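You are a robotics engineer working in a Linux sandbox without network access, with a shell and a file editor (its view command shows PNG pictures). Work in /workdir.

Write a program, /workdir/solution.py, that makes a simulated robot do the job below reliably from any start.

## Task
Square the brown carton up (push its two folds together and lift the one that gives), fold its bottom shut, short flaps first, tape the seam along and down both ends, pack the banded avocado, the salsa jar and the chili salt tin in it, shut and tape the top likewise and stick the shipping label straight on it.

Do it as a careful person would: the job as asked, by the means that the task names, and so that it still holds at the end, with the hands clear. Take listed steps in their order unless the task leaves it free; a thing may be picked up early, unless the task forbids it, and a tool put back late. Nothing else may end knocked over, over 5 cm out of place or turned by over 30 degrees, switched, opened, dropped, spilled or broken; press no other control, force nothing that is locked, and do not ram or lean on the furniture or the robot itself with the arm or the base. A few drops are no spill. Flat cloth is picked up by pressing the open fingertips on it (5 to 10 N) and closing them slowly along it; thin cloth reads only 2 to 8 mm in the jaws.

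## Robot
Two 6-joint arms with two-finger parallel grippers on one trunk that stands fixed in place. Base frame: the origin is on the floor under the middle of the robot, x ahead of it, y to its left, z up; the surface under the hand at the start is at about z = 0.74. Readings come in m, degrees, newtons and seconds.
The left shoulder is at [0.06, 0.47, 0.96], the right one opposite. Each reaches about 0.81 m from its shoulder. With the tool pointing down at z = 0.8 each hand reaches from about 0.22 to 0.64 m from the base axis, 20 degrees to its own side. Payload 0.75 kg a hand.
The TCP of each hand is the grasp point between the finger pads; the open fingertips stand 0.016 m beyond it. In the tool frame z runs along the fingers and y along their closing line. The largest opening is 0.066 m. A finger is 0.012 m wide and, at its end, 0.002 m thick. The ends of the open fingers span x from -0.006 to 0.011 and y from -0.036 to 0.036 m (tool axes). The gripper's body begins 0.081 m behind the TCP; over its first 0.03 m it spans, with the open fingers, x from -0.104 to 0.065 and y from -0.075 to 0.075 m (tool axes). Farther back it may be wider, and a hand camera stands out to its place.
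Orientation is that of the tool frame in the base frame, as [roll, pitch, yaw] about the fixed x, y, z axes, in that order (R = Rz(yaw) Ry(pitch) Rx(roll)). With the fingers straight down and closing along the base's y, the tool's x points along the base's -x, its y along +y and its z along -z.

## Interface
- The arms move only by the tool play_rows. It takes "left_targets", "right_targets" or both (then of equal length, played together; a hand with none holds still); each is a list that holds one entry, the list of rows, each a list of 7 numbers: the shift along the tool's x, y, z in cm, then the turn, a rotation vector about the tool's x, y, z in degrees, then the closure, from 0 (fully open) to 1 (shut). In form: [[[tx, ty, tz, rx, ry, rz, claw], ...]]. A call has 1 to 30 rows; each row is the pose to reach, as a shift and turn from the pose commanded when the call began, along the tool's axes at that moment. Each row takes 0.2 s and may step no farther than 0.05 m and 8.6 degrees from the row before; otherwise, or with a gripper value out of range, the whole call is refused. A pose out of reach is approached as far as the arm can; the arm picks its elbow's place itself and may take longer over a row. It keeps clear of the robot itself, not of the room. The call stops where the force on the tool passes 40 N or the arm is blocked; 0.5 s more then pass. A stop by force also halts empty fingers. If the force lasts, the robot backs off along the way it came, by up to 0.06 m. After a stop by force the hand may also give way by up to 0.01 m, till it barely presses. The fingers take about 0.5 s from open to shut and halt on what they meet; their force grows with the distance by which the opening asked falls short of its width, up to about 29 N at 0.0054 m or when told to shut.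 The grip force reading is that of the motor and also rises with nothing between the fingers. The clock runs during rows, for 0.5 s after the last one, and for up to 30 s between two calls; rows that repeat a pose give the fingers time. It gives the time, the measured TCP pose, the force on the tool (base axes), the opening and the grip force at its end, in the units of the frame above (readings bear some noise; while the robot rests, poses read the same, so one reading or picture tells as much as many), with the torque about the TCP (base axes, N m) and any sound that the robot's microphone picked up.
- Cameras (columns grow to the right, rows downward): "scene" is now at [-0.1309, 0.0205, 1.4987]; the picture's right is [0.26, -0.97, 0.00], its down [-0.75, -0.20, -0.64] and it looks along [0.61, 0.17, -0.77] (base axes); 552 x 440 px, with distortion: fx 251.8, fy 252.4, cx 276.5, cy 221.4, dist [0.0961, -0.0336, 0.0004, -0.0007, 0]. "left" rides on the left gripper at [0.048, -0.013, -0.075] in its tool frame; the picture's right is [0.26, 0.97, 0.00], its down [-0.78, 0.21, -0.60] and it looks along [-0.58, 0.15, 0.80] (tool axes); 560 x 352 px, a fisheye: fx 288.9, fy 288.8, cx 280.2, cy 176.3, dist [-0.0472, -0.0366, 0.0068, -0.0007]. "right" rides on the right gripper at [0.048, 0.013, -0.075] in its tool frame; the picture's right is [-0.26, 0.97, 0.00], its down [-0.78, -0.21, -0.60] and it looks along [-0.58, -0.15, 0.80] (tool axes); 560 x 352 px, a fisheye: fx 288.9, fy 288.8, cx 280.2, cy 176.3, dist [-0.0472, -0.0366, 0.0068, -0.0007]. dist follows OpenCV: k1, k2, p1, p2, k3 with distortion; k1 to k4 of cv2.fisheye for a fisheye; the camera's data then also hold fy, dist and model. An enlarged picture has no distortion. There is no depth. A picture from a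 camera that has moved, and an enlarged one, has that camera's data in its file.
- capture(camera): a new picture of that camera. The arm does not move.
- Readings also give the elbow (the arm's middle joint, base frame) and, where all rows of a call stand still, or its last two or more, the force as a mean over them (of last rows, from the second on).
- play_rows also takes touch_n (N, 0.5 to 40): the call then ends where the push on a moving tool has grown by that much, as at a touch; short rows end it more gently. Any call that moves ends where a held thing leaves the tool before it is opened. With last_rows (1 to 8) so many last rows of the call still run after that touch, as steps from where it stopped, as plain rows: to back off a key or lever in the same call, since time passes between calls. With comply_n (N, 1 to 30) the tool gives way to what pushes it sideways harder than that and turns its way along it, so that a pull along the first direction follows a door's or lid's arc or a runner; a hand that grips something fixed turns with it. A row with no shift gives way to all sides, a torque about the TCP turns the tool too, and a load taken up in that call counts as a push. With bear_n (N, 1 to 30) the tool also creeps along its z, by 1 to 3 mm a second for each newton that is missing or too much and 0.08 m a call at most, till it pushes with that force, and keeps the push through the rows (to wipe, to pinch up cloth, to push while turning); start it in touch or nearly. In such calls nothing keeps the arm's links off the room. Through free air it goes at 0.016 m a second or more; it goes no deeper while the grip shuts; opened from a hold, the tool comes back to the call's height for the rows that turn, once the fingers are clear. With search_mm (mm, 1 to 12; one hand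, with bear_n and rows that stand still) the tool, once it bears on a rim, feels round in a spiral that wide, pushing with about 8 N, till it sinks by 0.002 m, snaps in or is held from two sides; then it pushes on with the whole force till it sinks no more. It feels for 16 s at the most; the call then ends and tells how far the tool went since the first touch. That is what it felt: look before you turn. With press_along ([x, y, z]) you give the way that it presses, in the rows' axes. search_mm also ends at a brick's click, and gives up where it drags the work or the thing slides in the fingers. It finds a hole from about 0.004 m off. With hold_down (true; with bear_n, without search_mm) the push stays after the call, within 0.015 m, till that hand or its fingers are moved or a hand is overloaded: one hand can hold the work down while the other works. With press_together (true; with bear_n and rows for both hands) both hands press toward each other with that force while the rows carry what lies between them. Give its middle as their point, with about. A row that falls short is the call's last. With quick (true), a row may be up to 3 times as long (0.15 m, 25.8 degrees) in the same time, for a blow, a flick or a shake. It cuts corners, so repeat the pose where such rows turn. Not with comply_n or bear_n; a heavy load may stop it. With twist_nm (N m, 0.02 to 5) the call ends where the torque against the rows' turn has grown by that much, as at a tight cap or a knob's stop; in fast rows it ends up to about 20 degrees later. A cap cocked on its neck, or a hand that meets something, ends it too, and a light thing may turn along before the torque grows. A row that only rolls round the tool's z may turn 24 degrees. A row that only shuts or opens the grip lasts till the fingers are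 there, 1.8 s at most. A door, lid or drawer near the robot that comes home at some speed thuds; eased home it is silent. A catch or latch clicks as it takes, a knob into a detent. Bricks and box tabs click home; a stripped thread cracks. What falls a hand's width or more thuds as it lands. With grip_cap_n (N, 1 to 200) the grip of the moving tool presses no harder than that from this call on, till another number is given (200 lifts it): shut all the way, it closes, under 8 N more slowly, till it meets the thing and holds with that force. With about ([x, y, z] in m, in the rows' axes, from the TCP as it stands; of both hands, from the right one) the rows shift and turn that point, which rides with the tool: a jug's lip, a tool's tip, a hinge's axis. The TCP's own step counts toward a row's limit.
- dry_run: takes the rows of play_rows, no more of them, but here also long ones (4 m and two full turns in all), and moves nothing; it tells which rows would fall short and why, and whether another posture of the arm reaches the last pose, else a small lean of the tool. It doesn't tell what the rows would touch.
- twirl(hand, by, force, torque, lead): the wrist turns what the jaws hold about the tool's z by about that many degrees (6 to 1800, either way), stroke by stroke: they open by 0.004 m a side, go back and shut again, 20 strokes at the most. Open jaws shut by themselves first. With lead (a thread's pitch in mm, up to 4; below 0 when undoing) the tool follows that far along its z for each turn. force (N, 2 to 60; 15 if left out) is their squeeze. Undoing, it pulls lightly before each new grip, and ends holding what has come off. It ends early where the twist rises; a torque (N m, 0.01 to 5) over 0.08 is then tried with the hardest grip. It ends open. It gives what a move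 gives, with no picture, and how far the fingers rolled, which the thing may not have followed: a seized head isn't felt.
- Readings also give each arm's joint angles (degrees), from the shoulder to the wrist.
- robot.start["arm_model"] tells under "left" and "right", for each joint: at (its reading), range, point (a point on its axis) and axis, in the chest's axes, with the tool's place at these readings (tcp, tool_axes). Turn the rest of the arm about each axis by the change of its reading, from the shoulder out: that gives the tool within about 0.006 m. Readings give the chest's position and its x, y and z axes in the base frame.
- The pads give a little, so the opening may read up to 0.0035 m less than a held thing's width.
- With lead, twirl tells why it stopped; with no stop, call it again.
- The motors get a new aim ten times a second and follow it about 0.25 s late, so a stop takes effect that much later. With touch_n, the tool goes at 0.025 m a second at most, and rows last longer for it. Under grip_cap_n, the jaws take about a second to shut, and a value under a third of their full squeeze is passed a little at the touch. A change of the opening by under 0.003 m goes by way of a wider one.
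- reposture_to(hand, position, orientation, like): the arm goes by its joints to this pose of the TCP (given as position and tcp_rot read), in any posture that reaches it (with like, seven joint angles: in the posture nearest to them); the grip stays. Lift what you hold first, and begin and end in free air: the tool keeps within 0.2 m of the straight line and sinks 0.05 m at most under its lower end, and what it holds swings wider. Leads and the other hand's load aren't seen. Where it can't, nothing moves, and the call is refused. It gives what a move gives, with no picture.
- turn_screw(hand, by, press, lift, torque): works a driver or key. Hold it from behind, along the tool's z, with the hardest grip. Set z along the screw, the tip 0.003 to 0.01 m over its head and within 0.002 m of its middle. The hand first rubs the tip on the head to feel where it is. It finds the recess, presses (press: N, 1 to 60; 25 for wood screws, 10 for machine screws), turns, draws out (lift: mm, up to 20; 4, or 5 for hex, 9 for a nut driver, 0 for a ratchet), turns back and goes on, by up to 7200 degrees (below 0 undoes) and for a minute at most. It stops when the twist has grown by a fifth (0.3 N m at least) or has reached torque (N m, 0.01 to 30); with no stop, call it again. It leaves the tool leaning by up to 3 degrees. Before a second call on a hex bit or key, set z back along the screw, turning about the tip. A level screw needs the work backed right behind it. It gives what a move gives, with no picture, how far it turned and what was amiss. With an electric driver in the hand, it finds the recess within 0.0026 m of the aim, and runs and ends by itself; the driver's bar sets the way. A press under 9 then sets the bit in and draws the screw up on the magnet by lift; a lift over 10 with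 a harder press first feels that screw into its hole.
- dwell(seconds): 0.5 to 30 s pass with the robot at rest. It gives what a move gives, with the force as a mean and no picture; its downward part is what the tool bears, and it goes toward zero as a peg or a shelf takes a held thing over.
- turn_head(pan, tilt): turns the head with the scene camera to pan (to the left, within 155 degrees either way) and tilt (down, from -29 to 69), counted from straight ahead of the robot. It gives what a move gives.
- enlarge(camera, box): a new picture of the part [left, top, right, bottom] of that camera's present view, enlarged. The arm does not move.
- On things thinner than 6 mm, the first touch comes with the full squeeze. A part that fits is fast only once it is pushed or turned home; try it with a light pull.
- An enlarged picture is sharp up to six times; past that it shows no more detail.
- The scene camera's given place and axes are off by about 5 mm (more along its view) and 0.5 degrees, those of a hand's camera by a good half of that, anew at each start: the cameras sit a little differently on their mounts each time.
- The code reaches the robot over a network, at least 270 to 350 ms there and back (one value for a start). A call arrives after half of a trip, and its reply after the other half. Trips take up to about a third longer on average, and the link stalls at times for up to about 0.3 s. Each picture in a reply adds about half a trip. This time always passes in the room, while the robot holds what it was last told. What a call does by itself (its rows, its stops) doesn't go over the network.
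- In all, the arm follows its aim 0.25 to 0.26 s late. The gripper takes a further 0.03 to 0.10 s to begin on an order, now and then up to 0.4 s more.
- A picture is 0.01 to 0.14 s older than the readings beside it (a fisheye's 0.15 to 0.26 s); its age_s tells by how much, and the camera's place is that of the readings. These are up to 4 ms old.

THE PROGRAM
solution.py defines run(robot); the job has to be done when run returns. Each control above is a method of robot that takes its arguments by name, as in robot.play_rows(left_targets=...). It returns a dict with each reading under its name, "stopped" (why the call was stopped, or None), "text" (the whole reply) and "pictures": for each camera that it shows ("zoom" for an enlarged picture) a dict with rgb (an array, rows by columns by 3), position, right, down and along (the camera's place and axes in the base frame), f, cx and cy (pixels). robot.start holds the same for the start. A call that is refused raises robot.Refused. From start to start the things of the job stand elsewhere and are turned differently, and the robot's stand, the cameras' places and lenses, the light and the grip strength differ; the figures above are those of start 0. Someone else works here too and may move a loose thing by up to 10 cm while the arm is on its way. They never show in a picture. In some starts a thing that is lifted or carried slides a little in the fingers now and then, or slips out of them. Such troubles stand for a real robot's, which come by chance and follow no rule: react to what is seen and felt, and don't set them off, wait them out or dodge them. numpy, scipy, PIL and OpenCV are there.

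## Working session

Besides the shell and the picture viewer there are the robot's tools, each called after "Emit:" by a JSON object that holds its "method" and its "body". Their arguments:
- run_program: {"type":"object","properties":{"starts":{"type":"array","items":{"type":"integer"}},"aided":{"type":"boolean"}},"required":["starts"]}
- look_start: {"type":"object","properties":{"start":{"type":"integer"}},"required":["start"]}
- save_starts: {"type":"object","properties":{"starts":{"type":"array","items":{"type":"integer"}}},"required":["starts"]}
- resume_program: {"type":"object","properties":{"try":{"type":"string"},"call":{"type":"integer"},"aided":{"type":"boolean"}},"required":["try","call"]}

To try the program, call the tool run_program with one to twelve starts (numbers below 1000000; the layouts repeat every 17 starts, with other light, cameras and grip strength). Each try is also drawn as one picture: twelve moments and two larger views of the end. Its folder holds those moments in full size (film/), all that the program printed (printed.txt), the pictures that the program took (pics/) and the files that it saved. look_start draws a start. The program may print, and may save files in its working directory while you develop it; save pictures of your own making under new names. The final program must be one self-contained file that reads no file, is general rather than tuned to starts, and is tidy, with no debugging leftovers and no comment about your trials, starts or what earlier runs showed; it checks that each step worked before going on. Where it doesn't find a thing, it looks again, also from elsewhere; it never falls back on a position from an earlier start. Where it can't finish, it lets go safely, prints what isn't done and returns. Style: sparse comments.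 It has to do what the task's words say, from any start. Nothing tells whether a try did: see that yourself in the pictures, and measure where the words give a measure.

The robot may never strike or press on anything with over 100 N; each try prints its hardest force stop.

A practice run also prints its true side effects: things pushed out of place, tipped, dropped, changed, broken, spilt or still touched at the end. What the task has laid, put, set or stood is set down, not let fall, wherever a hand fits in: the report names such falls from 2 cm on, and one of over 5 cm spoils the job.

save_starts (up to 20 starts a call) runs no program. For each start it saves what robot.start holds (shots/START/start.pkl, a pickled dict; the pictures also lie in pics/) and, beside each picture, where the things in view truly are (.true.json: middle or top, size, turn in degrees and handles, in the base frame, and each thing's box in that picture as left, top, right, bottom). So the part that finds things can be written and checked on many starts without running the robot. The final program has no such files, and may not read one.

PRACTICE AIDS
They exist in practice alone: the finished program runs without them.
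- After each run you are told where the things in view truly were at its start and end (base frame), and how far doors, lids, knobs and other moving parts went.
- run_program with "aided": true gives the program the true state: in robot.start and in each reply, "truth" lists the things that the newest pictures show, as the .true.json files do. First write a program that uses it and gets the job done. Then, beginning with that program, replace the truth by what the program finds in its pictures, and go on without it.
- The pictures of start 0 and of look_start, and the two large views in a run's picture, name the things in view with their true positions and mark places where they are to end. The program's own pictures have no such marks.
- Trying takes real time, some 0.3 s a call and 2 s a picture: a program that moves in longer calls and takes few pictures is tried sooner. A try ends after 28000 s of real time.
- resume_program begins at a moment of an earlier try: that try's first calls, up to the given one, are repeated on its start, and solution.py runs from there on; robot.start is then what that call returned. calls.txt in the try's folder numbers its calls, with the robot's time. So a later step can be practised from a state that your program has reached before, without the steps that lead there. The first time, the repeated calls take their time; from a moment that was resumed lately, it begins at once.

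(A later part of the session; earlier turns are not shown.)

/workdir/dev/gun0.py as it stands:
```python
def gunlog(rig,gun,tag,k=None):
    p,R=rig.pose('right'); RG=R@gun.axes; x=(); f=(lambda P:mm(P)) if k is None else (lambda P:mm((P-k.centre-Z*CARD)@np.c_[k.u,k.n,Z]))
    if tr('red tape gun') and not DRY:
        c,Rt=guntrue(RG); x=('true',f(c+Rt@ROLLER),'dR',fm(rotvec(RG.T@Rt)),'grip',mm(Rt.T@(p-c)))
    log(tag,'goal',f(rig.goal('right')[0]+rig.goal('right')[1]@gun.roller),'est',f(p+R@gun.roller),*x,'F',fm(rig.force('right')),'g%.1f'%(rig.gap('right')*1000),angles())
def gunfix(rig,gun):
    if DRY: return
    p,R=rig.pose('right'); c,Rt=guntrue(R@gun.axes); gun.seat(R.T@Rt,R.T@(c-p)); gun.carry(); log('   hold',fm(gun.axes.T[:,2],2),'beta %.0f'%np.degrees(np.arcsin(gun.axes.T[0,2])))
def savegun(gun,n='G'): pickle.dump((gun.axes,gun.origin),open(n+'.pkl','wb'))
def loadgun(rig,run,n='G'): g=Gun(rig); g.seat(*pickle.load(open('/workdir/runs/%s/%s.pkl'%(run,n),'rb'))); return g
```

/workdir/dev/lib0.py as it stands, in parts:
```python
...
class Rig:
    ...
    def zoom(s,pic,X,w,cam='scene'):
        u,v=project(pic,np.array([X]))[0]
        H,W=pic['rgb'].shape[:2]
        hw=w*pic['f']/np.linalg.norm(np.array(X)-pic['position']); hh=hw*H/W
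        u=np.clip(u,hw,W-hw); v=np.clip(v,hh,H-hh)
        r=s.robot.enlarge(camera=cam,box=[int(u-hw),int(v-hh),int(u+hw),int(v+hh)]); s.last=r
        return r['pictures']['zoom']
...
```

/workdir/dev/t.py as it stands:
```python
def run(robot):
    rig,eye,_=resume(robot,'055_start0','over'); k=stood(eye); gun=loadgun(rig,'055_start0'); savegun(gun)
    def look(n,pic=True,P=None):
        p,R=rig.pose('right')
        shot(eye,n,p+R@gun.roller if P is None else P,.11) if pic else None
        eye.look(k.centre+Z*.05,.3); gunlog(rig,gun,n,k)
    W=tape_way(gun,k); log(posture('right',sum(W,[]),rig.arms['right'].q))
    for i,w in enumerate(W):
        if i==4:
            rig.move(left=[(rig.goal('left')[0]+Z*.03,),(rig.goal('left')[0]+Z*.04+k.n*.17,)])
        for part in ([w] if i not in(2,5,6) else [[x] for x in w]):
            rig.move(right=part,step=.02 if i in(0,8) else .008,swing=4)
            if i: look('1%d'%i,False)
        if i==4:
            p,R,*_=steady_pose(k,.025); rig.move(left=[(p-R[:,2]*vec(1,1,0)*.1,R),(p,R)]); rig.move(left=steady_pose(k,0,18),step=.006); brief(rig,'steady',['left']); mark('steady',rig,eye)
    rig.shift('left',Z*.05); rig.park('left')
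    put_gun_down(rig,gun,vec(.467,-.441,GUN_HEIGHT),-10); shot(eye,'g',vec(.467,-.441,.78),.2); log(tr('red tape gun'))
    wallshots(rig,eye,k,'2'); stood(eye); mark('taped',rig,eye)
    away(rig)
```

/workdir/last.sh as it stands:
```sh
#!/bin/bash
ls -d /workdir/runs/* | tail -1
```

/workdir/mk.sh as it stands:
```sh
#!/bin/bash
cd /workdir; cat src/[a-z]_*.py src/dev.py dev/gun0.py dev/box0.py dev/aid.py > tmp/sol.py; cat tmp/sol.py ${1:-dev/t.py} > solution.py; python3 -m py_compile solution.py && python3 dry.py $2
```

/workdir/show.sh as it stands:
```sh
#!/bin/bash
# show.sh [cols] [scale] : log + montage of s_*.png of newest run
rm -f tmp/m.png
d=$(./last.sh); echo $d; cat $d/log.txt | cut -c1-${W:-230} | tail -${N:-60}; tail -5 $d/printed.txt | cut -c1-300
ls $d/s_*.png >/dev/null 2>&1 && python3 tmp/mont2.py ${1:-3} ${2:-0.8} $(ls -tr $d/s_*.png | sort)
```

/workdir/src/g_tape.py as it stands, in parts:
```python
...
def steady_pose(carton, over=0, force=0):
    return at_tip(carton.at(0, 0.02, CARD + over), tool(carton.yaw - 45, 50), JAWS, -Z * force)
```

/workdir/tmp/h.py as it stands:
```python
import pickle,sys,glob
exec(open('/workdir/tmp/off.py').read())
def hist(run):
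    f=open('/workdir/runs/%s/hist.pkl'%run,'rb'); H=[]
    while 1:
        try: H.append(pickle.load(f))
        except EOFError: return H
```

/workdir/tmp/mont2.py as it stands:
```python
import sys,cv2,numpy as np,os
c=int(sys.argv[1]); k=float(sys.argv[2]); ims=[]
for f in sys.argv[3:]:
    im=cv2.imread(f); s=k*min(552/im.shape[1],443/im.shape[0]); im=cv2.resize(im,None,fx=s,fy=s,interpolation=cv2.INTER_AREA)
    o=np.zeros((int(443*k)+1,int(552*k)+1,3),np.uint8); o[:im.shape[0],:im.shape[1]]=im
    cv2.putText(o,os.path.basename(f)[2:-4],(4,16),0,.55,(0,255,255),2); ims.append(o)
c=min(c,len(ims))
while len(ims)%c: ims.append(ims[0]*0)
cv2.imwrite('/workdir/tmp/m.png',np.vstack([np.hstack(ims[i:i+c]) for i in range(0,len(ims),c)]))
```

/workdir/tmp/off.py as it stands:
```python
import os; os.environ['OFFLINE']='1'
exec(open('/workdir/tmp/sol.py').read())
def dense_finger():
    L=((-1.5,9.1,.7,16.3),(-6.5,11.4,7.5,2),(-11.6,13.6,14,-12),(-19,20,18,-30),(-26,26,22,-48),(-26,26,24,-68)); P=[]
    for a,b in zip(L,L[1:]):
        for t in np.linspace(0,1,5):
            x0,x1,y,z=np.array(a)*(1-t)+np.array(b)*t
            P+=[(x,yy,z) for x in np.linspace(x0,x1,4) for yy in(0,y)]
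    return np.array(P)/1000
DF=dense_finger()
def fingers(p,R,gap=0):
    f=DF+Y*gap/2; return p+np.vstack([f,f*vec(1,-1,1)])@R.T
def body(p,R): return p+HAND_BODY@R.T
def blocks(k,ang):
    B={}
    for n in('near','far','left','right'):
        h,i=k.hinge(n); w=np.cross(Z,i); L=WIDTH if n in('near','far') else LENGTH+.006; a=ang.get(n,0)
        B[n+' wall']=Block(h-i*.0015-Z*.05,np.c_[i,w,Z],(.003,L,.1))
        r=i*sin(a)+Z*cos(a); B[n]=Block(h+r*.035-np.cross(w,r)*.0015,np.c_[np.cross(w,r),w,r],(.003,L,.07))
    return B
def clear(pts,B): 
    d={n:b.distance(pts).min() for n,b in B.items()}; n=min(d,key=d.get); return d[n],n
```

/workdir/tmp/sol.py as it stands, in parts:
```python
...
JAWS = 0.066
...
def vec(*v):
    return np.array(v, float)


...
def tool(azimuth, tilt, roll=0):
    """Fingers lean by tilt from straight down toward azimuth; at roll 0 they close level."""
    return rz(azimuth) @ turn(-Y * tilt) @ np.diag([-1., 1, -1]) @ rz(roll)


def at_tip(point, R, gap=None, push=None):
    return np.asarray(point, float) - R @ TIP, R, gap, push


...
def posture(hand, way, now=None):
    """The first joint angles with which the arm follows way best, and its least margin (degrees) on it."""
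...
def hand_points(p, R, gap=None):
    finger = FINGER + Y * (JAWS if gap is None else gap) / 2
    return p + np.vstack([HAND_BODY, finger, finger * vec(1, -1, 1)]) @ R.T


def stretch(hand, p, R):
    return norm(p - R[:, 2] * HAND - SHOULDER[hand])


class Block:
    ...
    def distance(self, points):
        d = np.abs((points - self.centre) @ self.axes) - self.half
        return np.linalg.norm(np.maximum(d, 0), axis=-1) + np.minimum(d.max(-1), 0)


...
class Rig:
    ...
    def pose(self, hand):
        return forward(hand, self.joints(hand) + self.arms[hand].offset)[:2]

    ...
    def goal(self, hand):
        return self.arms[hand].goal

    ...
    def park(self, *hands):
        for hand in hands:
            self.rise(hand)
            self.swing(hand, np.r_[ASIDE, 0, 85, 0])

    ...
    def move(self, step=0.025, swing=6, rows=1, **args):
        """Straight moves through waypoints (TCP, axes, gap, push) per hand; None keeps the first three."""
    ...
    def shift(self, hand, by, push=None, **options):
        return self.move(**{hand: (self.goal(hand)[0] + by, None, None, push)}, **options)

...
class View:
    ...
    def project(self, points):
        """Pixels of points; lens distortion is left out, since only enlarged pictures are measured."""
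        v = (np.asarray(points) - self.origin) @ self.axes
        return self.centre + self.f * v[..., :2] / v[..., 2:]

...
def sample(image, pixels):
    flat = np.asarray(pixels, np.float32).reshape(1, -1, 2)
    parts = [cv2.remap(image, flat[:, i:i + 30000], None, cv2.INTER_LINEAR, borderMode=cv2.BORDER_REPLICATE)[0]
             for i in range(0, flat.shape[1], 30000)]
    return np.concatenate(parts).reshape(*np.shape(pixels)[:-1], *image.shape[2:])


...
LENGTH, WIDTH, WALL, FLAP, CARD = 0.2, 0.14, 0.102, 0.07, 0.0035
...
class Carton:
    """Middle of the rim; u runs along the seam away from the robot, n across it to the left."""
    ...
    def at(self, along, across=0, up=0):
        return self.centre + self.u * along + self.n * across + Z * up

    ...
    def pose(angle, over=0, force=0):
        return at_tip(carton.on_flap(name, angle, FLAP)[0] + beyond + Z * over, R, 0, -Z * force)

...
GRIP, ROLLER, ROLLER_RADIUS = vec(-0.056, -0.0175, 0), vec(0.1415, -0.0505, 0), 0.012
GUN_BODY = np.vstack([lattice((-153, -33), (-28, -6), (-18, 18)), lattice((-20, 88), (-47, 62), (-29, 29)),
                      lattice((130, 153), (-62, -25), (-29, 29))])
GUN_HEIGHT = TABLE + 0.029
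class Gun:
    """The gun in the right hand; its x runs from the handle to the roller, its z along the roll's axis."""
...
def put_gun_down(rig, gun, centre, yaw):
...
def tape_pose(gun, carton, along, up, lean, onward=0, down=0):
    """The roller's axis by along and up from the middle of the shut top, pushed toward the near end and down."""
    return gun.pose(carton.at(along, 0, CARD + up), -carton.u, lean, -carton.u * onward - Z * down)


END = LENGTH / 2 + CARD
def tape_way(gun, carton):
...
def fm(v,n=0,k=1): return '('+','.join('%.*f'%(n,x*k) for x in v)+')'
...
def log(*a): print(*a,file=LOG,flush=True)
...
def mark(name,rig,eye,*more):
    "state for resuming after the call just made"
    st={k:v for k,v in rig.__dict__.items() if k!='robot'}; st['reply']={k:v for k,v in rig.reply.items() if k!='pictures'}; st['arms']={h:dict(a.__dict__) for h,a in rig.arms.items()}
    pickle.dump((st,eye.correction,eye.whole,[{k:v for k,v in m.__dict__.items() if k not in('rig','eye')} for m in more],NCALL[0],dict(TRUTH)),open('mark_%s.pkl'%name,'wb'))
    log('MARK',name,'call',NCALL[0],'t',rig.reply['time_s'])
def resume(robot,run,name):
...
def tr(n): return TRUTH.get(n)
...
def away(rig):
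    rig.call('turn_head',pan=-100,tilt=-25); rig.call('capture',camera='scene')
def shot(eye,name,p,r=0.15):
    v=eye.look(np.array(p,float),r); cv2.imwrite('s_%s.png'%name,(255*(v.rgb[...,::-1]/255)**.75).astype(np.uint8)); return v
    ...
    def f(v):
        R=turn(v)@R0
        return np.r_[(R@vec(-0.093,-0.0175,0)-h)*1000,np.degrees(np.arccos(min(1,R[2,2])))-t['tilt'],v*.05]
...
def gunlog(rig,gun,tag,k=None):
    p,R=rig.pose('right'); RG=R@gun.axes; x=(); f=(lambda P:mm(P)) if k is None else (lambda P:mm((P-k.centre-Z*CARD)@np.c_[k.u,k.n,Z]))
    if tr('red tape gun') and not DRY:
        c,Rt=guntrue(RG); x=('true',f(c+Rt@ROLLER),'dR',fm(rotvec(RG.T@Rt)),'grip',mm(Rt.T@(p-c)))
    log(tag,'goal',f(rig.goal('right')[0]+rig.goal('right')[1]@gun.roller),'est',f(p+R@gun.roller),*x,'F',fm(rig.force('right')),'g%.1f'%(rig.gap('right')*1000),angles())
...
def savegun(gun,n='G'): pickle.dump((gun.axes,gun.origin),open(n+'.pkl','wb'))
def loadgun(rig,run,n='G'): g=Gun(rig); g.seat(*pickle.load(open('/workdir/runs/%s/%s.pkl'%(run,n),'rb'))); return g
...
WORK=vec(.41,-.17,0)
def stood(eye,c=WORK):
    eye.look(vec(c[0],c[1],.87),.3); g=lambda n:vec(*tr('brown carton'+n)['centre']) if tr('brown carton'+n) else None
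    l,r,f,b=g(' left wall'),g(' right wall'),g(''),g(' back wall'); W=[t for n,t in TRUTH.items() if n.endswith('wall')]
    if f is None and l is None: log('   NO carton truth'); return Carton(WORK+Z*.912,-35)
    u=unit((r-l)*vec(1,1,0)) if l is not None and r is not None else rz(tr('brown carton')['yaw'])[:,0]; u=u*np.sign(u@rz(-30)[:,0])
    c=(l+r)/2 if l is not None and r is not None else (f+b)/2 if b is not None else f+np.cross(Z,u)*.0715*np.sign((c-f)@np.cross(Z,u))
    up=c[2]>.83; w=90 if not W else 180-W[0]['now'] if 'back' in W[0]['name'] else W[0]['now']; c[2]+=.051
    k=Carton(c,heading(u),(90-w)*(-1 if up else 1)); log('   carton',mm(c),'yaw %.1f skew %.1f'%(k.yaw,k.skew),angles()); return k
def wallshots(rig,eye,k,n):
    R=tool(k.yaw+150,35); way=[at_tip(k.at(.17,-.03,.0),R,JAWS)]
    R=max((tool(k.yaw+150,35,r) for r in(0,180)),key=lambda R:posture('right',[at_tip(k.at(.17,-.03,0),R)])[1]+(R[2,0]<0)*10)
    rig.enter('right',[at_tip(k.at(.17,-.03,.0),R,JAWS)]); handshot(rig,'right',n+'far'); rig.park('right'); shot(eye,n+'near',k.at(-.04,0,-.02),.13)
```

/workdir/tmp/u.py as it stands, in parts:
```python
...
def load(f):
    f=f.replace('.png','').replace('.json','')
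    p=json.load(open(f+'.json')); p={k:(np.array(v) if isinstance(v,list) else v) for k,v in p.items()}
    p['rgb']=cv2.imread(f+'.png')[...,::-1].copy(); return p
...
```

View /workdir/tmp/m.png

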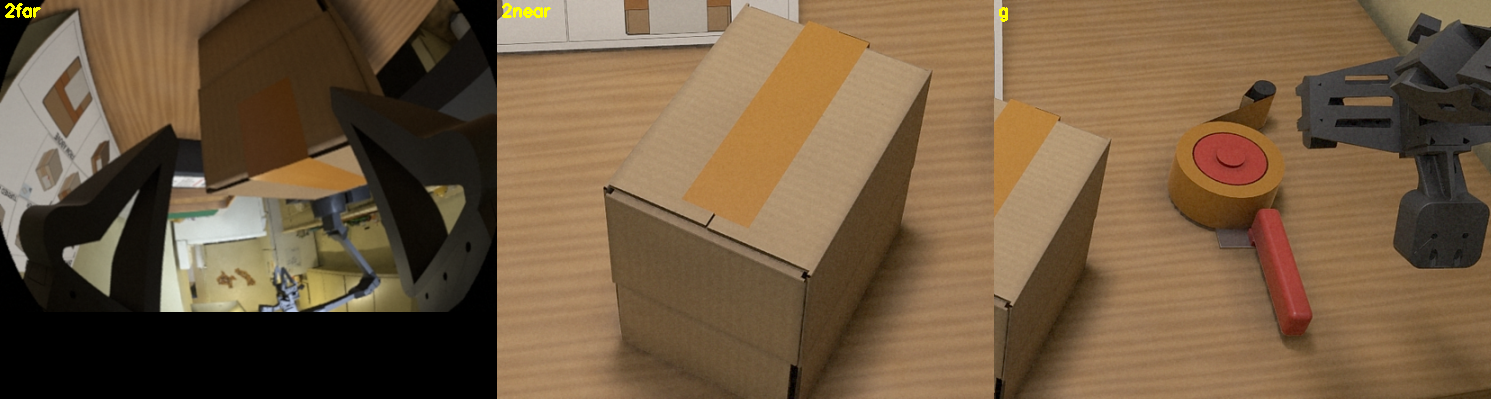

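```bash
cd /workdir
cat > tmp/s2.py <<'E'
exec(open('tmp/off.py').read())
from scipy.spatial import cKDTree
class R_: pass
gun=Gun(None); k=Carton(WORK+Z*.912,-33); W=sum(tape_way(gun,k)[4:],[])
G=cKDTree(np.vstack([np.vstack([p+(gun.origin+GUN_BODY@gun.axes.T)@R.T,hand_points(p,R,.022)]) for p,R,*_ in W]))
out=[]
for a in(-.02,0,.02,.04):
 for n in(.01,.025,.04):
  for sw in(-30,-45,-60,-75,-90):
   for tilt in(40,45,50,55,60,65):
    for roll in(0,45,-45,90,-90,135,-135):
      R=tool(k.yaw+sw,tilt,roll); g=at_tip(k.at(a,n,CARD),R)[:2]
      st=stretch('left',*g)
      if st>.58: continue
      b=body(*g); c=G.query(np.vstack([b,fingers(*g)]))[0].min(); top=Block(k.centre-Z*.05,np.c_[k.u,k.n,Z],(.207,.147,.107)).distance(b).min()
      if top<.008 or c<.025: continue
      m=posture('left',[g])[1]
      if m>15: out.append((n,-c,a,sw,tilt,roll,st,top,m))
out.sort(); 
for n in(.01,.025,.04): [print(fm(o,3)) for o in [o for o in out if o[0]==n][:7]]
E
python3 tmp/s2.py
```

```text
(0.040,-0.031,0.000,-60.000,65.000,-135.000,0.564,0.018,16.924)
(0.040,-0.030,0.000,-60.000,60.000,-135.000,0.571,0.019,16.560)
(0.040,-0.028,0.000,-60.000,65.000,-90.000,0.566,0.016,16.697)
(0.040,-0.028,0.000,-60.000,65.000,135.000,0.560,0.030,17.922)
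(0.040,-0.028,0.000,-60.000,65.000,-45.000,0.566,0.014,16.892)
(0.040,-0.027,0.000,-60.000,60.000,-90.000,0.573,0.022,16.207)
(0.040,-0.026,0.000,-60.000,60.000,-45.000,0.574,0.020,16.317)
```

```bash
cd /workdir; python3 - <<'E'
s=open('src/g_tape.py').read()
s=s.replace("at_tip(carton.at(0, 0.02, CARD + over), tool(carton.yaw - 45, 50), JAWS, -Z * force)","at_tip(carton.at(0.005, 0.04, CARD + over), tool(carton.yaw - 62, 60, -90), 0, -Z * force)")
open('src/g_tape.py','w').write(s)
s=open('dev/t.py').read()
s=s.replace("rig.move(left=[(p-R[:,2]*vec(1,1,0)*.1,R),(p,R)]); rig.move(left=steady_pose(k,0,18),step=.006)","rig.move(left=[(p-R[:,2]*vec(1,1,0)*.12+Z*.02,R,0),(p,R)]); rig.move(left=steady_pose(k,0,20),step=.006)")
s=s.replace("([w] if i not in(2,5,6)","([w] if i not in(5,6)").replace("if i: look(","if i>2: look(").replace("(rig.goal('left')[0]+Z*.04+k.n*.17,)","(rig.goal('left')[0]+Z*.04+k.n*.2,)")
s=s.replace("    wallshots(rig,eye,k,'2');","    rig.park('right'); shot(eye,'near',k.at(-.04,0,-.02),.13);").replace("shot(eye,'g',vec(.467,-.441,.78),.2); log(tr('red tape gun'))","")
open('dev/t.py','w').write(s)
E
./mk.sh dev/t.py
```

```text
calls 256
```

Emit:
{"method": "resume_program", "body": {"try": "055_start0", "call": 212, "aided": true}}

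```text
start 0: the program ran to its end; ended at 491 s after 44 calls; force stops 0; side effects: none; picture: runs/057_start0/film.png
truly, at the start (base frame, m): brown carton middle [0.363, -0.065, 0.742], turned -89.0 degrees; banded avocado middle [0.316, 0.183, 0.772], turned -86.0 degrees; brown carton inside top [0.318, -0.066, 0.813], turned -89.0 degrees; salsa jar middle [0.383, 0.24, 0.778], turned -86.0 degrees; chili salt tin middle [0.388, 0.15, 0.761], turned -86.0 degrees; shipping label middle [0.534, 0.18, 0.815], turned -113.0 degrees; brown carton left wall middle [0.362, -0.035, 0.748], turned to 2.0 degrees (shut 90.0, open 0.0); brown carton left bottom flap middle [0.279, -0.037, 0.748], turned to 0.0 degrees (shut 90.0, open 0.0); brown carton front bottom flap middle [0.276, -0.067, 0.742], turned to 0.0 degrees (shut 90.0, open 0.0); brown carton left top flap middle [0.444, -0.033, 0.748], turned to 0.0 degrees (shut 90.0, open 0.0); brown carton front top flap middle [0.449, -0.063, 0.742], turned to 0.0 degrees (shut 90.0, open 0.0); brown carton back wall middle [0.366, -0.205, 0.751], turned to 178.0 degrees (shut 90.0, open 0.0); brown carton back bottom flap middle [0.279, -0.207, 0.751], turned to 0.0 degrees (shut 90.0, open 0.0); brown carton back top flap middle [0.452, -0.203, 0.751], turned to 0.0 degrees (shut 90.0, open 0.0); goods tray middle [0.352, 0.193, 0.746], turned -86.0 degrees; label feeder middle [0.558, 0.17, 0.777], turned -113.0 degrees
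truly, at the end (base frame, m): brown carton middle [0.358, -0.207, 0.861], turned -38.0 degrees; banded avocado middle [0.316, 0.183, 0.772], turned -86.0 degrees; brown carton inside top [0.403, -0.151, 0.906], turned -38.0 degrees; salsa jar middle [0.383, 0.24, 0.778], turned -86.0 degrees; chili salt tin middle [0.388, 0.15, 0.761], turned -86.0 degrees; shipping label middle [0.534, 0.18, 0.815], turned -113.0 degrees; brown carton front bottom flap middle [0.38, -0.179, 0.912], turned to 90.2 degrees (shut 90.0, open 0.0); brown carton right bottom flap middle [0.455, -0.192, 0.908], turned to 90.0 degrees (shut 90.0, open 0.0); red tape gun middle [0.465, -0.437, 0.769], turned -9.0 degrees; brown carton right wall middle [0.483, -0.214, 0.861], turned to 89.5 degrees (shut 90.0, open 0.0); brown carton left bottom flap middle [0.351, -0.11, 0.908], turned to 90.0 degrees (shut 90.0, open 0.0); brown carton back bottom flap middle [0.426, -0.123, 0.912], turned to 90.3 degrees (shut 90.0, open 0.0); brown carton front top flap middle [0.358, -0.207, 0.775], turned to 0.2 degrees (shut 90.0, open 0.0); brown carton right top flap middle [0.483, -0.214, 0.779], turned to 0.0 degrees (shut 90.0, open 0.0); brown carton left wall middle [0.323, -0.088, 0.861], turned to 89.5 degrees (shut 90.0, open 0.0); goods tray middle [0.352, 0.193, 0.746], turned -86.0 degrees
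truly, parts that move: brown carton left wall turns from 90 (shut) to 0 (open) degrees: 2 at the start, 2 to 89.6 on the way, 89.5 at the end; brown carton left bottom flap turns from 90 (shut) to 0 (open) degrees: 0 at the start, 0 to 90 on the way, 90 at the end; brown carton front bottom flap turns from 90 (shut) to 0 (open) degrees: 0 at the start, 0 to 90.3 on the way, 90.2 at the end; brown carton left top flap turns from 90 (shut) to 0 (open) degrees: 0 at the start, 0 to 0 on the way, 0 at the end; brown carton front top flap turns from 90 (shut) to 0 (open) degrees: 0 at the start, 0 to 0.7 on the way, 0.2 at the end; brown carton back wall turns from 90 (shut) to 0 (open) degrees: 178 at the start, 90.4 to 178 on the way, 90.5 at the end; brown carton back bottom flap turns from 90 (shut) to 0 (open) degrees: 0 at the start, 0 to 90.4 on the way, 90.3 at the end; brown carton back top flap turns from 90 (shut) to 0 (open) degrees: 0 at the start, -0.3 to 2.5 on the way, 1.9 at the end
```

```bash
cd /workdir; W=135 ./show.sh 3 0.9
```

```text
/workdir/runs/057_start0
   carton (402,-152,912) yaw -38.0 skew -0.4 C(358,-208,861) y-38 t90 lb=90 w=90 fb=90 kb=90 rb=90
(array([  7.0731,  31.0574,  38.1584,  36.0783,  90.2673, -33.5803]), np.float64(26.1583918419797))
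   #216 heard: rip
   #217 heard: rip, rip, rip, rip
13 goal (-10,-0,12) est (-12,-4,11) true (-15,-3,10) dR (-1,0,-0) grip (-62,-15,-5) F (10,5,6) g21.8 C(358,-208,861) y-38 t90 lb=90 w=9
   #220 heard: rip, rip, rip
14 goal (-74,0,12) est (-81,-5,7) true (-76,-8,10) dR (-1,-1,2) grip (-59,-13,-4) F (-1,-9,-3) g22.0 C(358,-207,861) y-38 t90 w=90 kb=9
steady l(429,-121,916)e(-2,2,1)F(4,-2,27) C(357,-208,861) y-38 t90 kb=90 w=90 lb=90 fb=90 rb=90
MARK steady call 223 t 431.1
   #224 heard: rip
15 goal (-102,-0,12) est (-118,-4,0) true (-122,-7,-0) dR (-1,-1,-0) grip (-58,-14,-5) F (1,-12,-7) g21.8 C(356,-209,861) y-38 t90 kb=9
15 goal (-119,-0,12) est (-127,0,11) true (-131,-4,11) dR (-2,-1,-0) grip (-58,-14,-5) F (2,-12,-8) g21.8 C(356,-209,861) y-38 t90 kb=9
15 goal (-126,-0,-0) est (-134,0,0) true (-137,-3,0) dR (-2,-1,0) grip (-58,-13,-5) F (-0,-0,0) g21.8 C(356,-209,861) y-38 t90 kb=90 w=
15 goal (-124,-0,-24) est (-126,-2,-26) true (-129,-4,-26) dR (-2,-0,0) grip (-58,-14,-5) F (-1,1,-0) g21.8 C(356,-209,861) y-38 t90 kb
16 goal (-116,-0,-26) est (-102,-4,-27) true (-116,-6,-39) dR (-2,-0,-5) grip (-60,-15,-5) F (-4,17,-5) g22.7 C(357,-209,861) y-38 t90 
16 goal (-116,-0,-65) est (-101,-2,-63) true (-117,-5,-76) dR (-2,-1,-5) grip (-59,-14,-6) F (-4,4,0) g22.7 C(357,-209,861) y-38 t90 kb
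17 goal (-116,0,-68) est (-117,6,-54) true (-141,-2,-61) dR (1,-3,-6) grip (-62,-15,-5) F (-6,14,5) g23.1 C(357,-209,861) y-38 t90 kb=9
18 goal (-156,-0,40) est (-157,-0,44) true (-166,-5,40) dR (-2,-1,-3) grip (-62,-15,-5) F (-1,-11,-10) g22.0 C(357,-209,861) y-38 t90 k
   #244 heard: snap
   carton (403,-151,912) yaw -38.2 skew -0.5 C(358,-207,861) y-38 t90 fb=90 rb=90 w=90 lb=90 kb=90
MARK taped call 254 t 486.4
```

View /workdir/tmp/m.png

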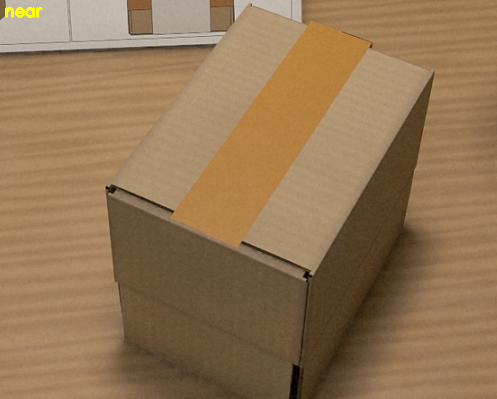

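```bash
cd /workdir
cat > dev/t.py <<'E'
def run(robot):
    rig,eye,_=resume(robot,'057_start0','steady'); k=stood(eye); gun=loadgun(rig,'055_start0'); savegun(gun)
    def look(n,pic=False):
        p,R=rig.pose('right')
        eye.look(k.centre+Z*.05,.3); gunlog(rig,gun,n,k)
    r=ROLLER_RADIUS; wall=END+r; F=8
    for w in [(.012-END,r,-50,0,7),(-END,r,-50,0,4),(-wall+.002,.008,-52,0,1),(-wall,-.006,-55,0,1),(-wall,-.006,-55,-4,1),(-wall,-.003,-55,-8,1),(-wall,-.02,-55,-8,1),(-wall,-.055,-55,-8,1),(-wall,-.06,-47,-8,1),(-wall,-.062,-40,-8,1),(-wall,-.064,-34,-8,1)]:
        rig.move(right=tape_pose(gun,k,*w),step=.005,swing=3); look(fm(w[2:]))
    rig.move(right=[tape_pose(gun,k,-wall-.04,-.064,-34),tape_pose(gun,k,-wall-.04,.04,-34)])
    rig.shift('left',Z*.05); rig.park('left')
    put_gun_down(rig,gun,vec(.467,-.441,GUN_HEIGHT),-10)
    rig.park('right'); shot(eye,'near',k.at(-.04,0,-.02),.13); stood(eye); mark('taped',rig,eye)
    away(rig)
E
./mk.sh dev/t.py
```

```text
calls 264
```

Emit:
{"method": "resume_program", "body": {"try": "057_start0", "call": 223, "aided": true}}

```text
start 0: the program ran to its end; ended at 501 s after 41 calls; force stops 0; side effects: none; picture: runs/058_start0/film.png
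truly, at the start (base frame, m): brown carton middle [0.363, -0.065, 0.742], turned -89.0 degrees; banded avocado middle [0.316, 0.183, 0.772], turned -86.0 degrees; brown carton inside top [0.318, -0.066, 0.813], turned -89.0 degrees; salsa jar middle [0.383, 0.24, 0.778], turned -86.0 degrees; chili salt tin middle [0.388, 0.15, 0.761], turned -86.0 degrees; shipping label middle [0.534, 0.18, 0.815], turned -113.0 degrees; brown carton left wall middle [0.362, -0.035, 0.748], turned to 2.0 degrees (shut 90.0, open 0.0); brown carton left bottom flap middle [0.279, -0.037, 0.748], turned to 0.0 degrees (shut 90.0, open 0.0); brown carton front bottom flap middle [0.276, -0.067, 0.742], turned to 0.0 degrees (shut 90.0, open 0.0); brown carton left top flap middle [0.444, -0.033, 0.748], turned to 0.0 degrees (shut 90.0, open 0.0); brown carton front top flap middle [0.449, -0.063, 0.742], turned to 0.0 degrees (shut 90.0, open 0.0); brown carton back wall middle [0.366, -0.205, 0.751], turned to 178.0 degrees (shut 90.0, open 0.0); brown carton back bottom flap middle [0.279, -0.207, 0.751], turned to 0.0 degrees (shut 90.0, open 0.0); brown carton back top flap middle [0.452, -0.203, 0.751], turned to 0.0 degrees (shut 90.0, open 0.0); goods tray middle [0.352, 0.193, 0.746], turned -86.0 degrees; label feeder middle [0.558, 0.17, 0.777], turned -113.0 degrees
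truly, at the end (base frame, m): brown carton middle [0.358, -0.208, 0.861], turned -38.0 degrees; banded avocado middle [0.316, 0.183, 0.772], turned -86.0 degrees; brown carton inside top [0.402, -0.151, 0.906], turned -38.0 degrees; salsa jar middle [0.383, 0.24, 0.778], turned -86.0 degrees; chili salt tin middle [0.388, 0.15, 0.761], turned -86.0 degrees; shipping label middle [0.534, 0.18, 0.815], turned -113.0 degrees; brown carton front bottom flap middle [0.38, -0.18, 0.912], turned to 90.2 degrees (shut 90.0, open 0.0); brown carton right bottom flap middle [0.455, -0.193, 0.908], turned to 90.0 degrees (shut 90.0, open 0.0); red tape gun middle [0.465, -0.437, 0.769], turned -10.0 degrees; brown carton right wall middle [0.483, -0.215, 0.861], turned to 89.5 degrees (shut 90.0, open 0.0); brown carton left bottom flap middle [0.351, -0.111, 0.908], turned to 90.0 degrees (shut 90.0, open 0.0); brown carton back bottom flap middle [0.426, -0.124, 0.912], turned to 90.3 degrees (shut 90.0, open 0.0); brown carton front top flap middle [0.358, -0.207, 0.775], turned to 0.6 degrees (shut 90.0, open 0.0); brown carton right top flap middle [0.483, -0.215, 0.779], turned to 0.0 degrees (shut 90.0, open 0.0); brown carton left wall middle [0.323, -0.088, 0.861], turned to 89.5 degrees (shut 90.0, open 0.0); goods tray middle [0.352, 0.193, 0.746], turned -86.0 degrees
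truly, parts that move: brown carton left wall turns from 90 (shut) to 0 (open) degrees: 2 at the start, 2 to 89.6 on the way, 89.5 at the end; brown carton left bottom flap turns from 90 (shut) to 0 (open) degrees: 0 at the start, 0 to 90 on the way, 90 at the end; brown carton front bottom flap turns from 90 (shut) to 0 (open) degrees: 0 at the start, 0 to 90.3 on the way, 90.2 at the end; brown carton left top flap turns from 90 (shut) to 0 (open) degrees: 0 at the start, 0 to 0 on the way, 0 at the end; brown carton front top flap turns from 90 (shut) to 0 (open) degrees: 0 at the start, 0 to 0.7 on the way, 0.6 at the end; brown carton back wall turns from 90 (shut) to 0 (open) degrees: 178 at the start, 90.4 to 178 on the way, 90.5 at the end; brown carton back bottom flap turns from 90 (shut) to 0 (open) degrees: 0 at the start, 0 to 90.4 on the way, 90.3 at the end; brown carton back top flap turns from 90 (shut) to 0 (open) degrees: 0 at the start, -0.2 to 2.5 on the way, 1.3 at the end
```

```bash
cd /workdir; W=135 ./show.sh 3 0.9
```

```text
/workdir/runs/058_start0
   carton (402,-152,912) yaw -38.2 skew -0.4 C(357,-208,861) y-38 t90 kb=90 w=90 lb=90 fb=90 rb=90
   #225 heard: rip
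(-50,0,7) goal (-92,-0,12) est (-94,-4,5) true (-92,-8,9) dR (-1,-1,2) grip (-57,-13,-6) F (0,-10,-4) g22.0 C(356,-209,861) y-38 t90 kb
(-50,0,4) goal (-104,0,12) est (-107,-3,6) true (-110,-6,7) dR (-1,-1,0) grip (-58,-14,-5) F (0,-12,-7) g21.8 C(356,-209,861) y-38 t90 
(-52,0,1) goal (-114,-0,8) est (-114,-1,7) true (-117,-3,8) dR (-1,-1,0) grip (-57,-14,-5) F (0,-12,-7) g21.8 C(356,-209,861) y-38 t90 
(-55,0,1) goal (-116,0,-6) est (-116,-1,-7) true (-118,-4,-6) dR (-1,-1,0) grip (-58,-13,-5) F (1,-1,-1) g21.8 C(356,-209,861) y-38 t90
(-55,-4,1) goal (-116,0,-6) est (-110,-2,-5) true (-116,-5,-8) dR (-1,-1,-1) grip (-58,-14,-6) F (-2,4,-1) g22.0 C(356,-209,861) y-38 t
(-55,-8,1) goal (-116,0,-3) est (-102,-2,-2) true (-116,-4,-14) dR (-3,-0,-5) grip (-59,-15,-6) F (-3,2,-10) g22.4 C(356,-209,861) y-38
   #237 heard: rip
(-55,-8,1) goal (-116,0,-20) est (-100,-1,-16) true (-117,-3,-30) dR (-3,0,-6) grip (-59,-15,-6) F (-3,4,-0) g22.7 C(356,-209,861) y-38
(-55,-8,1) goal (-116,0,-55) est (-99,-1,-50) true (-116,-3,-64) dR (-3,0,-5) grip (-59,-14,-6) F (-3,4,1) g22.7 C(356,-209,861) y-38 t
(-47,-8,1) goal (-116,0,-60) est (-98,-0,-57) true (-117,-3,-69) dR (-3,-0,-6) grip (-60,-14,-5) F (-4,17,-5) g22.9 C(357,-209,861) y-3
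   #243 heard: snap
(-40,-8,1) goal (-116,-0,-62) est (-102,1,-56) true (-121,-2,-65) dR (-2,-1,-6) grip (-60,-15,-6) F (-3,13,-2) g22.9 C(357,-209,861) y-
(-34,-8,1) goal (-116,-0,-64) est (-107,3,-55) true (-126,-4,-62) dR (-1,-2,-5) grip (-60,-15,-6) F (-5,15,-0) g22.9 C(357,-209,861) y-
   carton (403,-152,912) yaw -38.4 skew -0.5 C(358,-208,861) y-38 t90 fb=90 rb=90 w=90 lb=90 kb=90
MARK taped call 262 t 496.0
```

View /workdir/tmp/m.png

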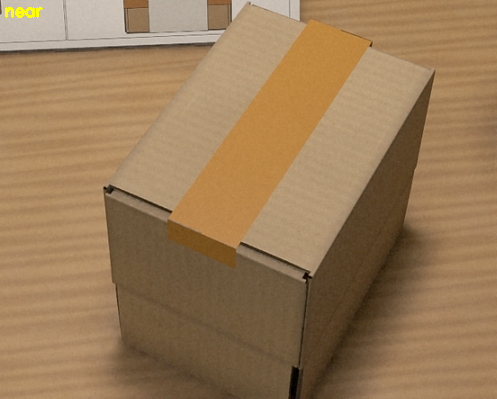

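```bash
cd /workdir; ls runs/058_start0/pics | tail -8; cat > tmp/u2.py <<'E'
exec(open('/workdir/tmp/h.py').read())
import json
def view(f,corr=np.zeros(6)):
    d=json.load(open(f[:-4]+'.json')); d=d.get('camera',d); d['rgb']=cv2.imread(f)[...,::-1]; return View(d,corr)
def corr(run):
    return pickle.load(open(sorted(glob.glob('/workdir/runs/%s/mark_*.pkl'%run))[0],'rb'))[1]
def rectify(v,o,ax,ay,w,h,s=2000):
    g=np.stack(np.meshgrid(np.arange(-w/2,w/2,1/s),np.arange(-h/2,h/2,1/s)),-1); return sample(v.rgb,v.project(o+g[...,:1]*ax+g[...,1:]*ay))
def save(im,n='m'): cv2.imwrite('/workdir/tmp/%s.png'%n,(255*(np.clip(im[...,::-1],0,255)/255)**.75).astype(np.uint8))
E
python3 - <<'E'
exec(open('tmp/u2.py').read())
fs=sorted(glob.glob('runs/058_start0/pics/*zoom.png')); print(fs[-3:]); v=view(fs[-2],corr('058_start0'))
k=Carton(vec(.403,-.152,.912),-38.4); im=rectify(v,k.at(-END,0,-.0465),-k.n,-Z,.2,.14)
for y in range(40,280,20): im[y,:15]=255
save(im)
E
```

```text
293_zoom.json
293_zoom.png
310_zoom.json
310_zoom.png
311_zoom.json
311_zoom.png
313_scene.json
313_scene.png
['runs/058_start0/pics/293_zoom.png', 'runs/058_start0/pics/310_zoom.png', 'runs/058_start0/pics/311_zoom.png']
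```

View /workdir/tmp/m.png

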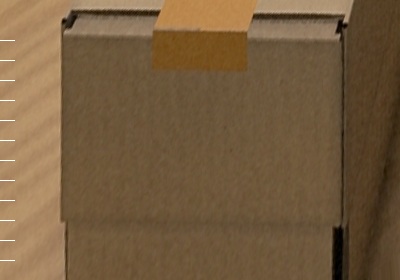

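```bash
cd /workdir
python3 - <<'E'
s=open('dev/t.py').read()
a=s.index('    for w in [');b=s.index('        rig.move(right=tape_pose')
s=s[:a]+"    for w in [(.012-END,r,-55,0,7),(-END,r,-60,0,4),(-wall+.002,.008,-68,0,1),(-wall,-.006,-70,0,1),(-wall,-.003,-70,-8,1),(-wall,-.018,-70,-8,1),(-wall,-.032,-70,-8,1),(-wall,-.046,-70,-8,1),(-wall,-.06,-70,-8,1),(-wall,-.06,-60,-8,1),(-wall,-.06,-52,-8,1),(-wall,-.062,-45,-8,1),(-wall,-.064,-38,-8,1)]:\n"+s[b:]
s=s.replace("    r=ROLLER","    log(posture('right',[tape_pose(gun,k,-.115,z,-70) for z in(0,-.06)],rig.arms['right'].q))\n    r=ROLLER")
open('dev/t.py','w').write(s)
E
./mk.sh dev/t.py v | head -3 | cut -c1-150
```

```text
   carton (402,-152,912) yaw -38.2 skew -0.4 C(357,-208,861) y-38 t90 kb=90 w=90 lb=90 fb=90 rb=90
 (array([ 98.7028,  34.8214,  74.4034, -72.2223,  90.9747,  32.5775]), np.float64(30.24390868606916))
 (-55,0,7) goal (-92,-0,12) est (-92,-0,12) F (-1,-7,-3) g0.0 C(357,-208,861) y-38 t90 kb=90 w=90 lb=90 fb=90 rb=90
```

Emit:
{"method": "resume_program", "body": {"try": "057_start0", "call": 223, "aided": true}}

```text
start 0: the program ran to its end; ended at 507 s after 45 calls; force stops 0; side effects: none; picture: runs/059_start0/film.png
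truly, at the start (base frame, m): brown carton middle [0.363, -0.065, 0.742], turned -89.0 degrees; banded avocado middle [0.316, 0.183, 0.772], turned -86.0 degrees; brown carton inside top [0.318, -0.066, 0.813], turned -89.0 degrees; salsa jar middle [0.383, 0.24, 0.778], turned -86.0 degrees; chili salt tin middle [0.388, 0.15, 0.761], turned -86.0 degrees; shipping label middle [0.534, 0.18, 0.815], turned -113.0 degrees; brown carton left wall middle [0.362, -0.035, 0.748], turned to 2.0 degrees (shut 90.0, open 0.0); brown carton left bottom flap middle [0.279, -0.037, 0.748], turned to 0.0 degrees (shut 90.0, open 0.0); brown carton front bottom flap middle [0.276, -0.067, 0.742], turned to 0.0 degrees (shut 90.0, open 0.0); brown carton left top flap middle [0.444, -0.033, 0.748], turned to 0.0 degrees (shut 90.0, open 0.0); brown carton front top flap middle [0.449, -0.063, 0.742], turned to 0.0 degrees (shut 90.0, open 0.0); brown carton back wall middle [0.366, -0.205, 0.751], turned to 178.0 degrees (shut 90.0, open 0.0); brown carton back bottom flap middle [0.279, -0.207, 0.751], turned to 0.0 degrees (shut 90.0, open 0.0); brown carton back top flap middle [0.452, -0.203, 0.751], turned to 0.0 degrees (shut 90.0, open 0.0); goods tray middle [0.352, 0.193, 0.746], turned -86.0 degrees; label feeder middle [0.558, 0.17, 0.777], turned -113.0 degrees
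truly, at the end (base frame, m): brown carton middle [0.358, -0.208, 0.861], turned -38.0 degrees; banded avocado middle [0.316, 0.183, 0.772], turned -86.0 degrees; brown carton inside top [0.402, -0.152, 0.906], turned -38.0 degrees; salsa jar middle [0.383, 0.24, 0.778], turned -86.0 degrees; chili salt tin middle [0.388, 0.15, 0.761], turned -86.0 degrees; shipping label middle [0.534, 0.18, 0.815], turned -113.0 degrees; brown carton front bottom flap middle [0.38, -0.18, 0.912], turned to 90.2 degrees (shut 90.0, open 0.0); brown carton right bottom flap middle [0.455, -0.193, 0.908], turned to 90.0 degrees (shut 90.0, open 0.0); red tape gun middle [0.463, -0.437, 0.769], turned -10.0 degrees; brown carton right wall middle [0.483, -0.215, 0.861], turned to 89.5 degrees (shut 90.0, open 0.0); brown carton left bottom flap middle [0.351, -0.111, 0.908], turned to 90.0 degrees (shut 90.0, open 0.0); brown carton back bottom flap middle [0.425, -0.124, 0.912], turned to 90.3 degrees (shut 90.0, open 0.0); brown carton front top flap middle [0.358, -0.208, 0.775], turned to 0.8 degrees (shut 90.0, open 0.0); brown carton right top flap middle [0.482, -0.215, 0.779], turned to 0.0 degrees (shut 90.0, open 0.0); goods tray middle [0.352, 0.193, 0.746], turned -86.0 degrees; brown carton left wall middle [0.323, -0.089, 0.861], turned to 89.5 degrees (shut 90.0, open 0.0)
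truly, parts that move: brown carton left wall turns from 90 (shut) to 0 (open) degrees: 2 at the start, 2 to 89.6 on the way, 89.5 at the end; brown carton left bottom flap turns from 90 (shut) to 0 (open) degrees: 0 at the start, 0 to 90 on the way, 90 at the end; brown carton front bottom flap turns from 90 (shut) to 0 (open) degrees: 0 at the start, 0 to 90.3 on the way, 90.2 at the end; brown carton left top flap turns from 90 (shut) to 0 (open) degrees: 0 at the start, 0 to 0 on the way, 0 at the end; brown carton front top flap turns from 90 (shut) to 0 (open) degrees: 0 at the start, 0 to 2.4 on the way, 0.8 at the end; brown carton back wall turns from 90 (shut) to 0 (open) degrees: 178 at the start, 90.4 to 178 on the way, 90.5 at the end; brown carton back bottom flap turns from 90 (shut) to 0 (open) degrees: 0 at the start, 0 to 90.4 on the way, 90.3 at the end; brown carton back top flap turns from 90 (shut) to 0 (open) degrees: 0 at the start, -0.5 to 1 on the way, 1 at the end
```

```bash
cd /workdir; W=135 ./show.sh 3 0.7
```

```text
/workdir/runs/059_start0
   carton (402,-152,912) yaw -38.2 skew -0.4 C(357,-208,861) y-38 t90 kb=90 w=90 lb=90 fb=90
(array([ 98.7028,  34.8214,  74.4034, -72.2223,  90.9747,  32.5775]), np.float64(30.24390868606916))
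   #225 heard: rip
(-55,0,7) goal (-92,-0,12) est (-94,-4,5) true (-94,-7,9) dR (-2,-1,2) grip (-57,-13,-5) F (1,-8,-2) g22.0 C(356,-209,861) y-38 t90 kb=
(-60,0,4) goal (-104,0,12) est (-107,-4,3) true (-111,-6,2) dR (-1,-0,-0) grip (-57,-14,-5) F (2,-13,-6) g21.8 C(356,-209,861) y-38 t90
(-68,0,1) goal (-114,-0,8) est (-113,-1,7) true (-117,-3,9) dR (-2,-0,1) grip (-56,-15,-5) F (1,-11,-4) g21.8 C(356,-209,861) y-38 t90 
(-70,0,1) goal (-115,-0,-6) est (-115,-2,-8) true (-119,-6,-9) dR (-1,-1,-0) grip (-57,-14,-6) F (1,-1,-1) g21.8 C(356,-209,861) y-38 t
   #233 heard: rip
(-70,-8,1) goal (-115,-0,-3) est (-106,-3,-5) true (-116,-3,-14) dR (-2,0,-3) grip (-57,-14,-6) F (-5,11,-10) g22.2 C(356,-209,861) y-3
   #235 heard: rip
(-70,-8,1) goal (-115,-0,-18) est (-105,-1,-15) true (-115,-3,-25) dR (-2,-0,-3) grip (-57,-14,-6) F (-5,4,1) g22.0 C(356,-209,861) y-3
(-70,-8,1) goal (-115,-0,-32) est (-105,-0,-30) true (-115,-1,-39) dR (-2,0,-3) grip (-56,-15,-5) F (-4,4,-0) g22.0 C(356,-209,861) y-3
   #239 heard: rip
(-70,-8,1) goal (-115,-0,-46) est (-105,-1,-45) true (-115,-3,-54) dR (-2,-0,-3) grip (-57,-15,-6) F (-4,5,0) g22.0 C(356,-209,861) y-3
(-70,-8,1) goal (-115,-0,-60) est (-105,-0,-59) true (-116,-3,-72) dR (-2,-0,-4) grip (-58,-13,-6) F (-4,2,-1) g22.2 C(356,-209,861) y-
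(-60,-8,1) goal (-116,-0,-60) est (-101,-2,-59) true (-116,-3,-72) dR (-3,0,-5) grip (-57,-15,-6) F (-6,17,-7) g22.4 C(356,-209,861) y-
(-52,-8,1) goal (-116,0,-60) est (-99,-1,-58) true (-115,-4,-69) dR (-3,-0,-5) grip (-58,-15,-6) F (-4,15,-7) g22.7 C(356,-209,861) y-3
   #247 heard: snap
(-45,-8,1) goal (-116,-0,-62) est (-99,-1,-59) true (-117,-2,-69) dR (-2,-0,-5) grip (-59,-14,-6) F (-4,16,-4) g22.7 C(357,-209,861) y-
(-38,-8,1) goal (-116,-0,-64) est (-103,1,-56) true (-122,-3,-64) dR (-2,-1,-5) grip (-59,-15,-6) F (-4,16,-2) g22.7 C(357,-209,861) y-
   carton (403,-152,912) yaw -38.2 skew -0.5 C(358,-208,861) y-38 t90 fb=90 rb=90 w=90 lb=90 kb=90
MARK taped call 266 t 502.1
```

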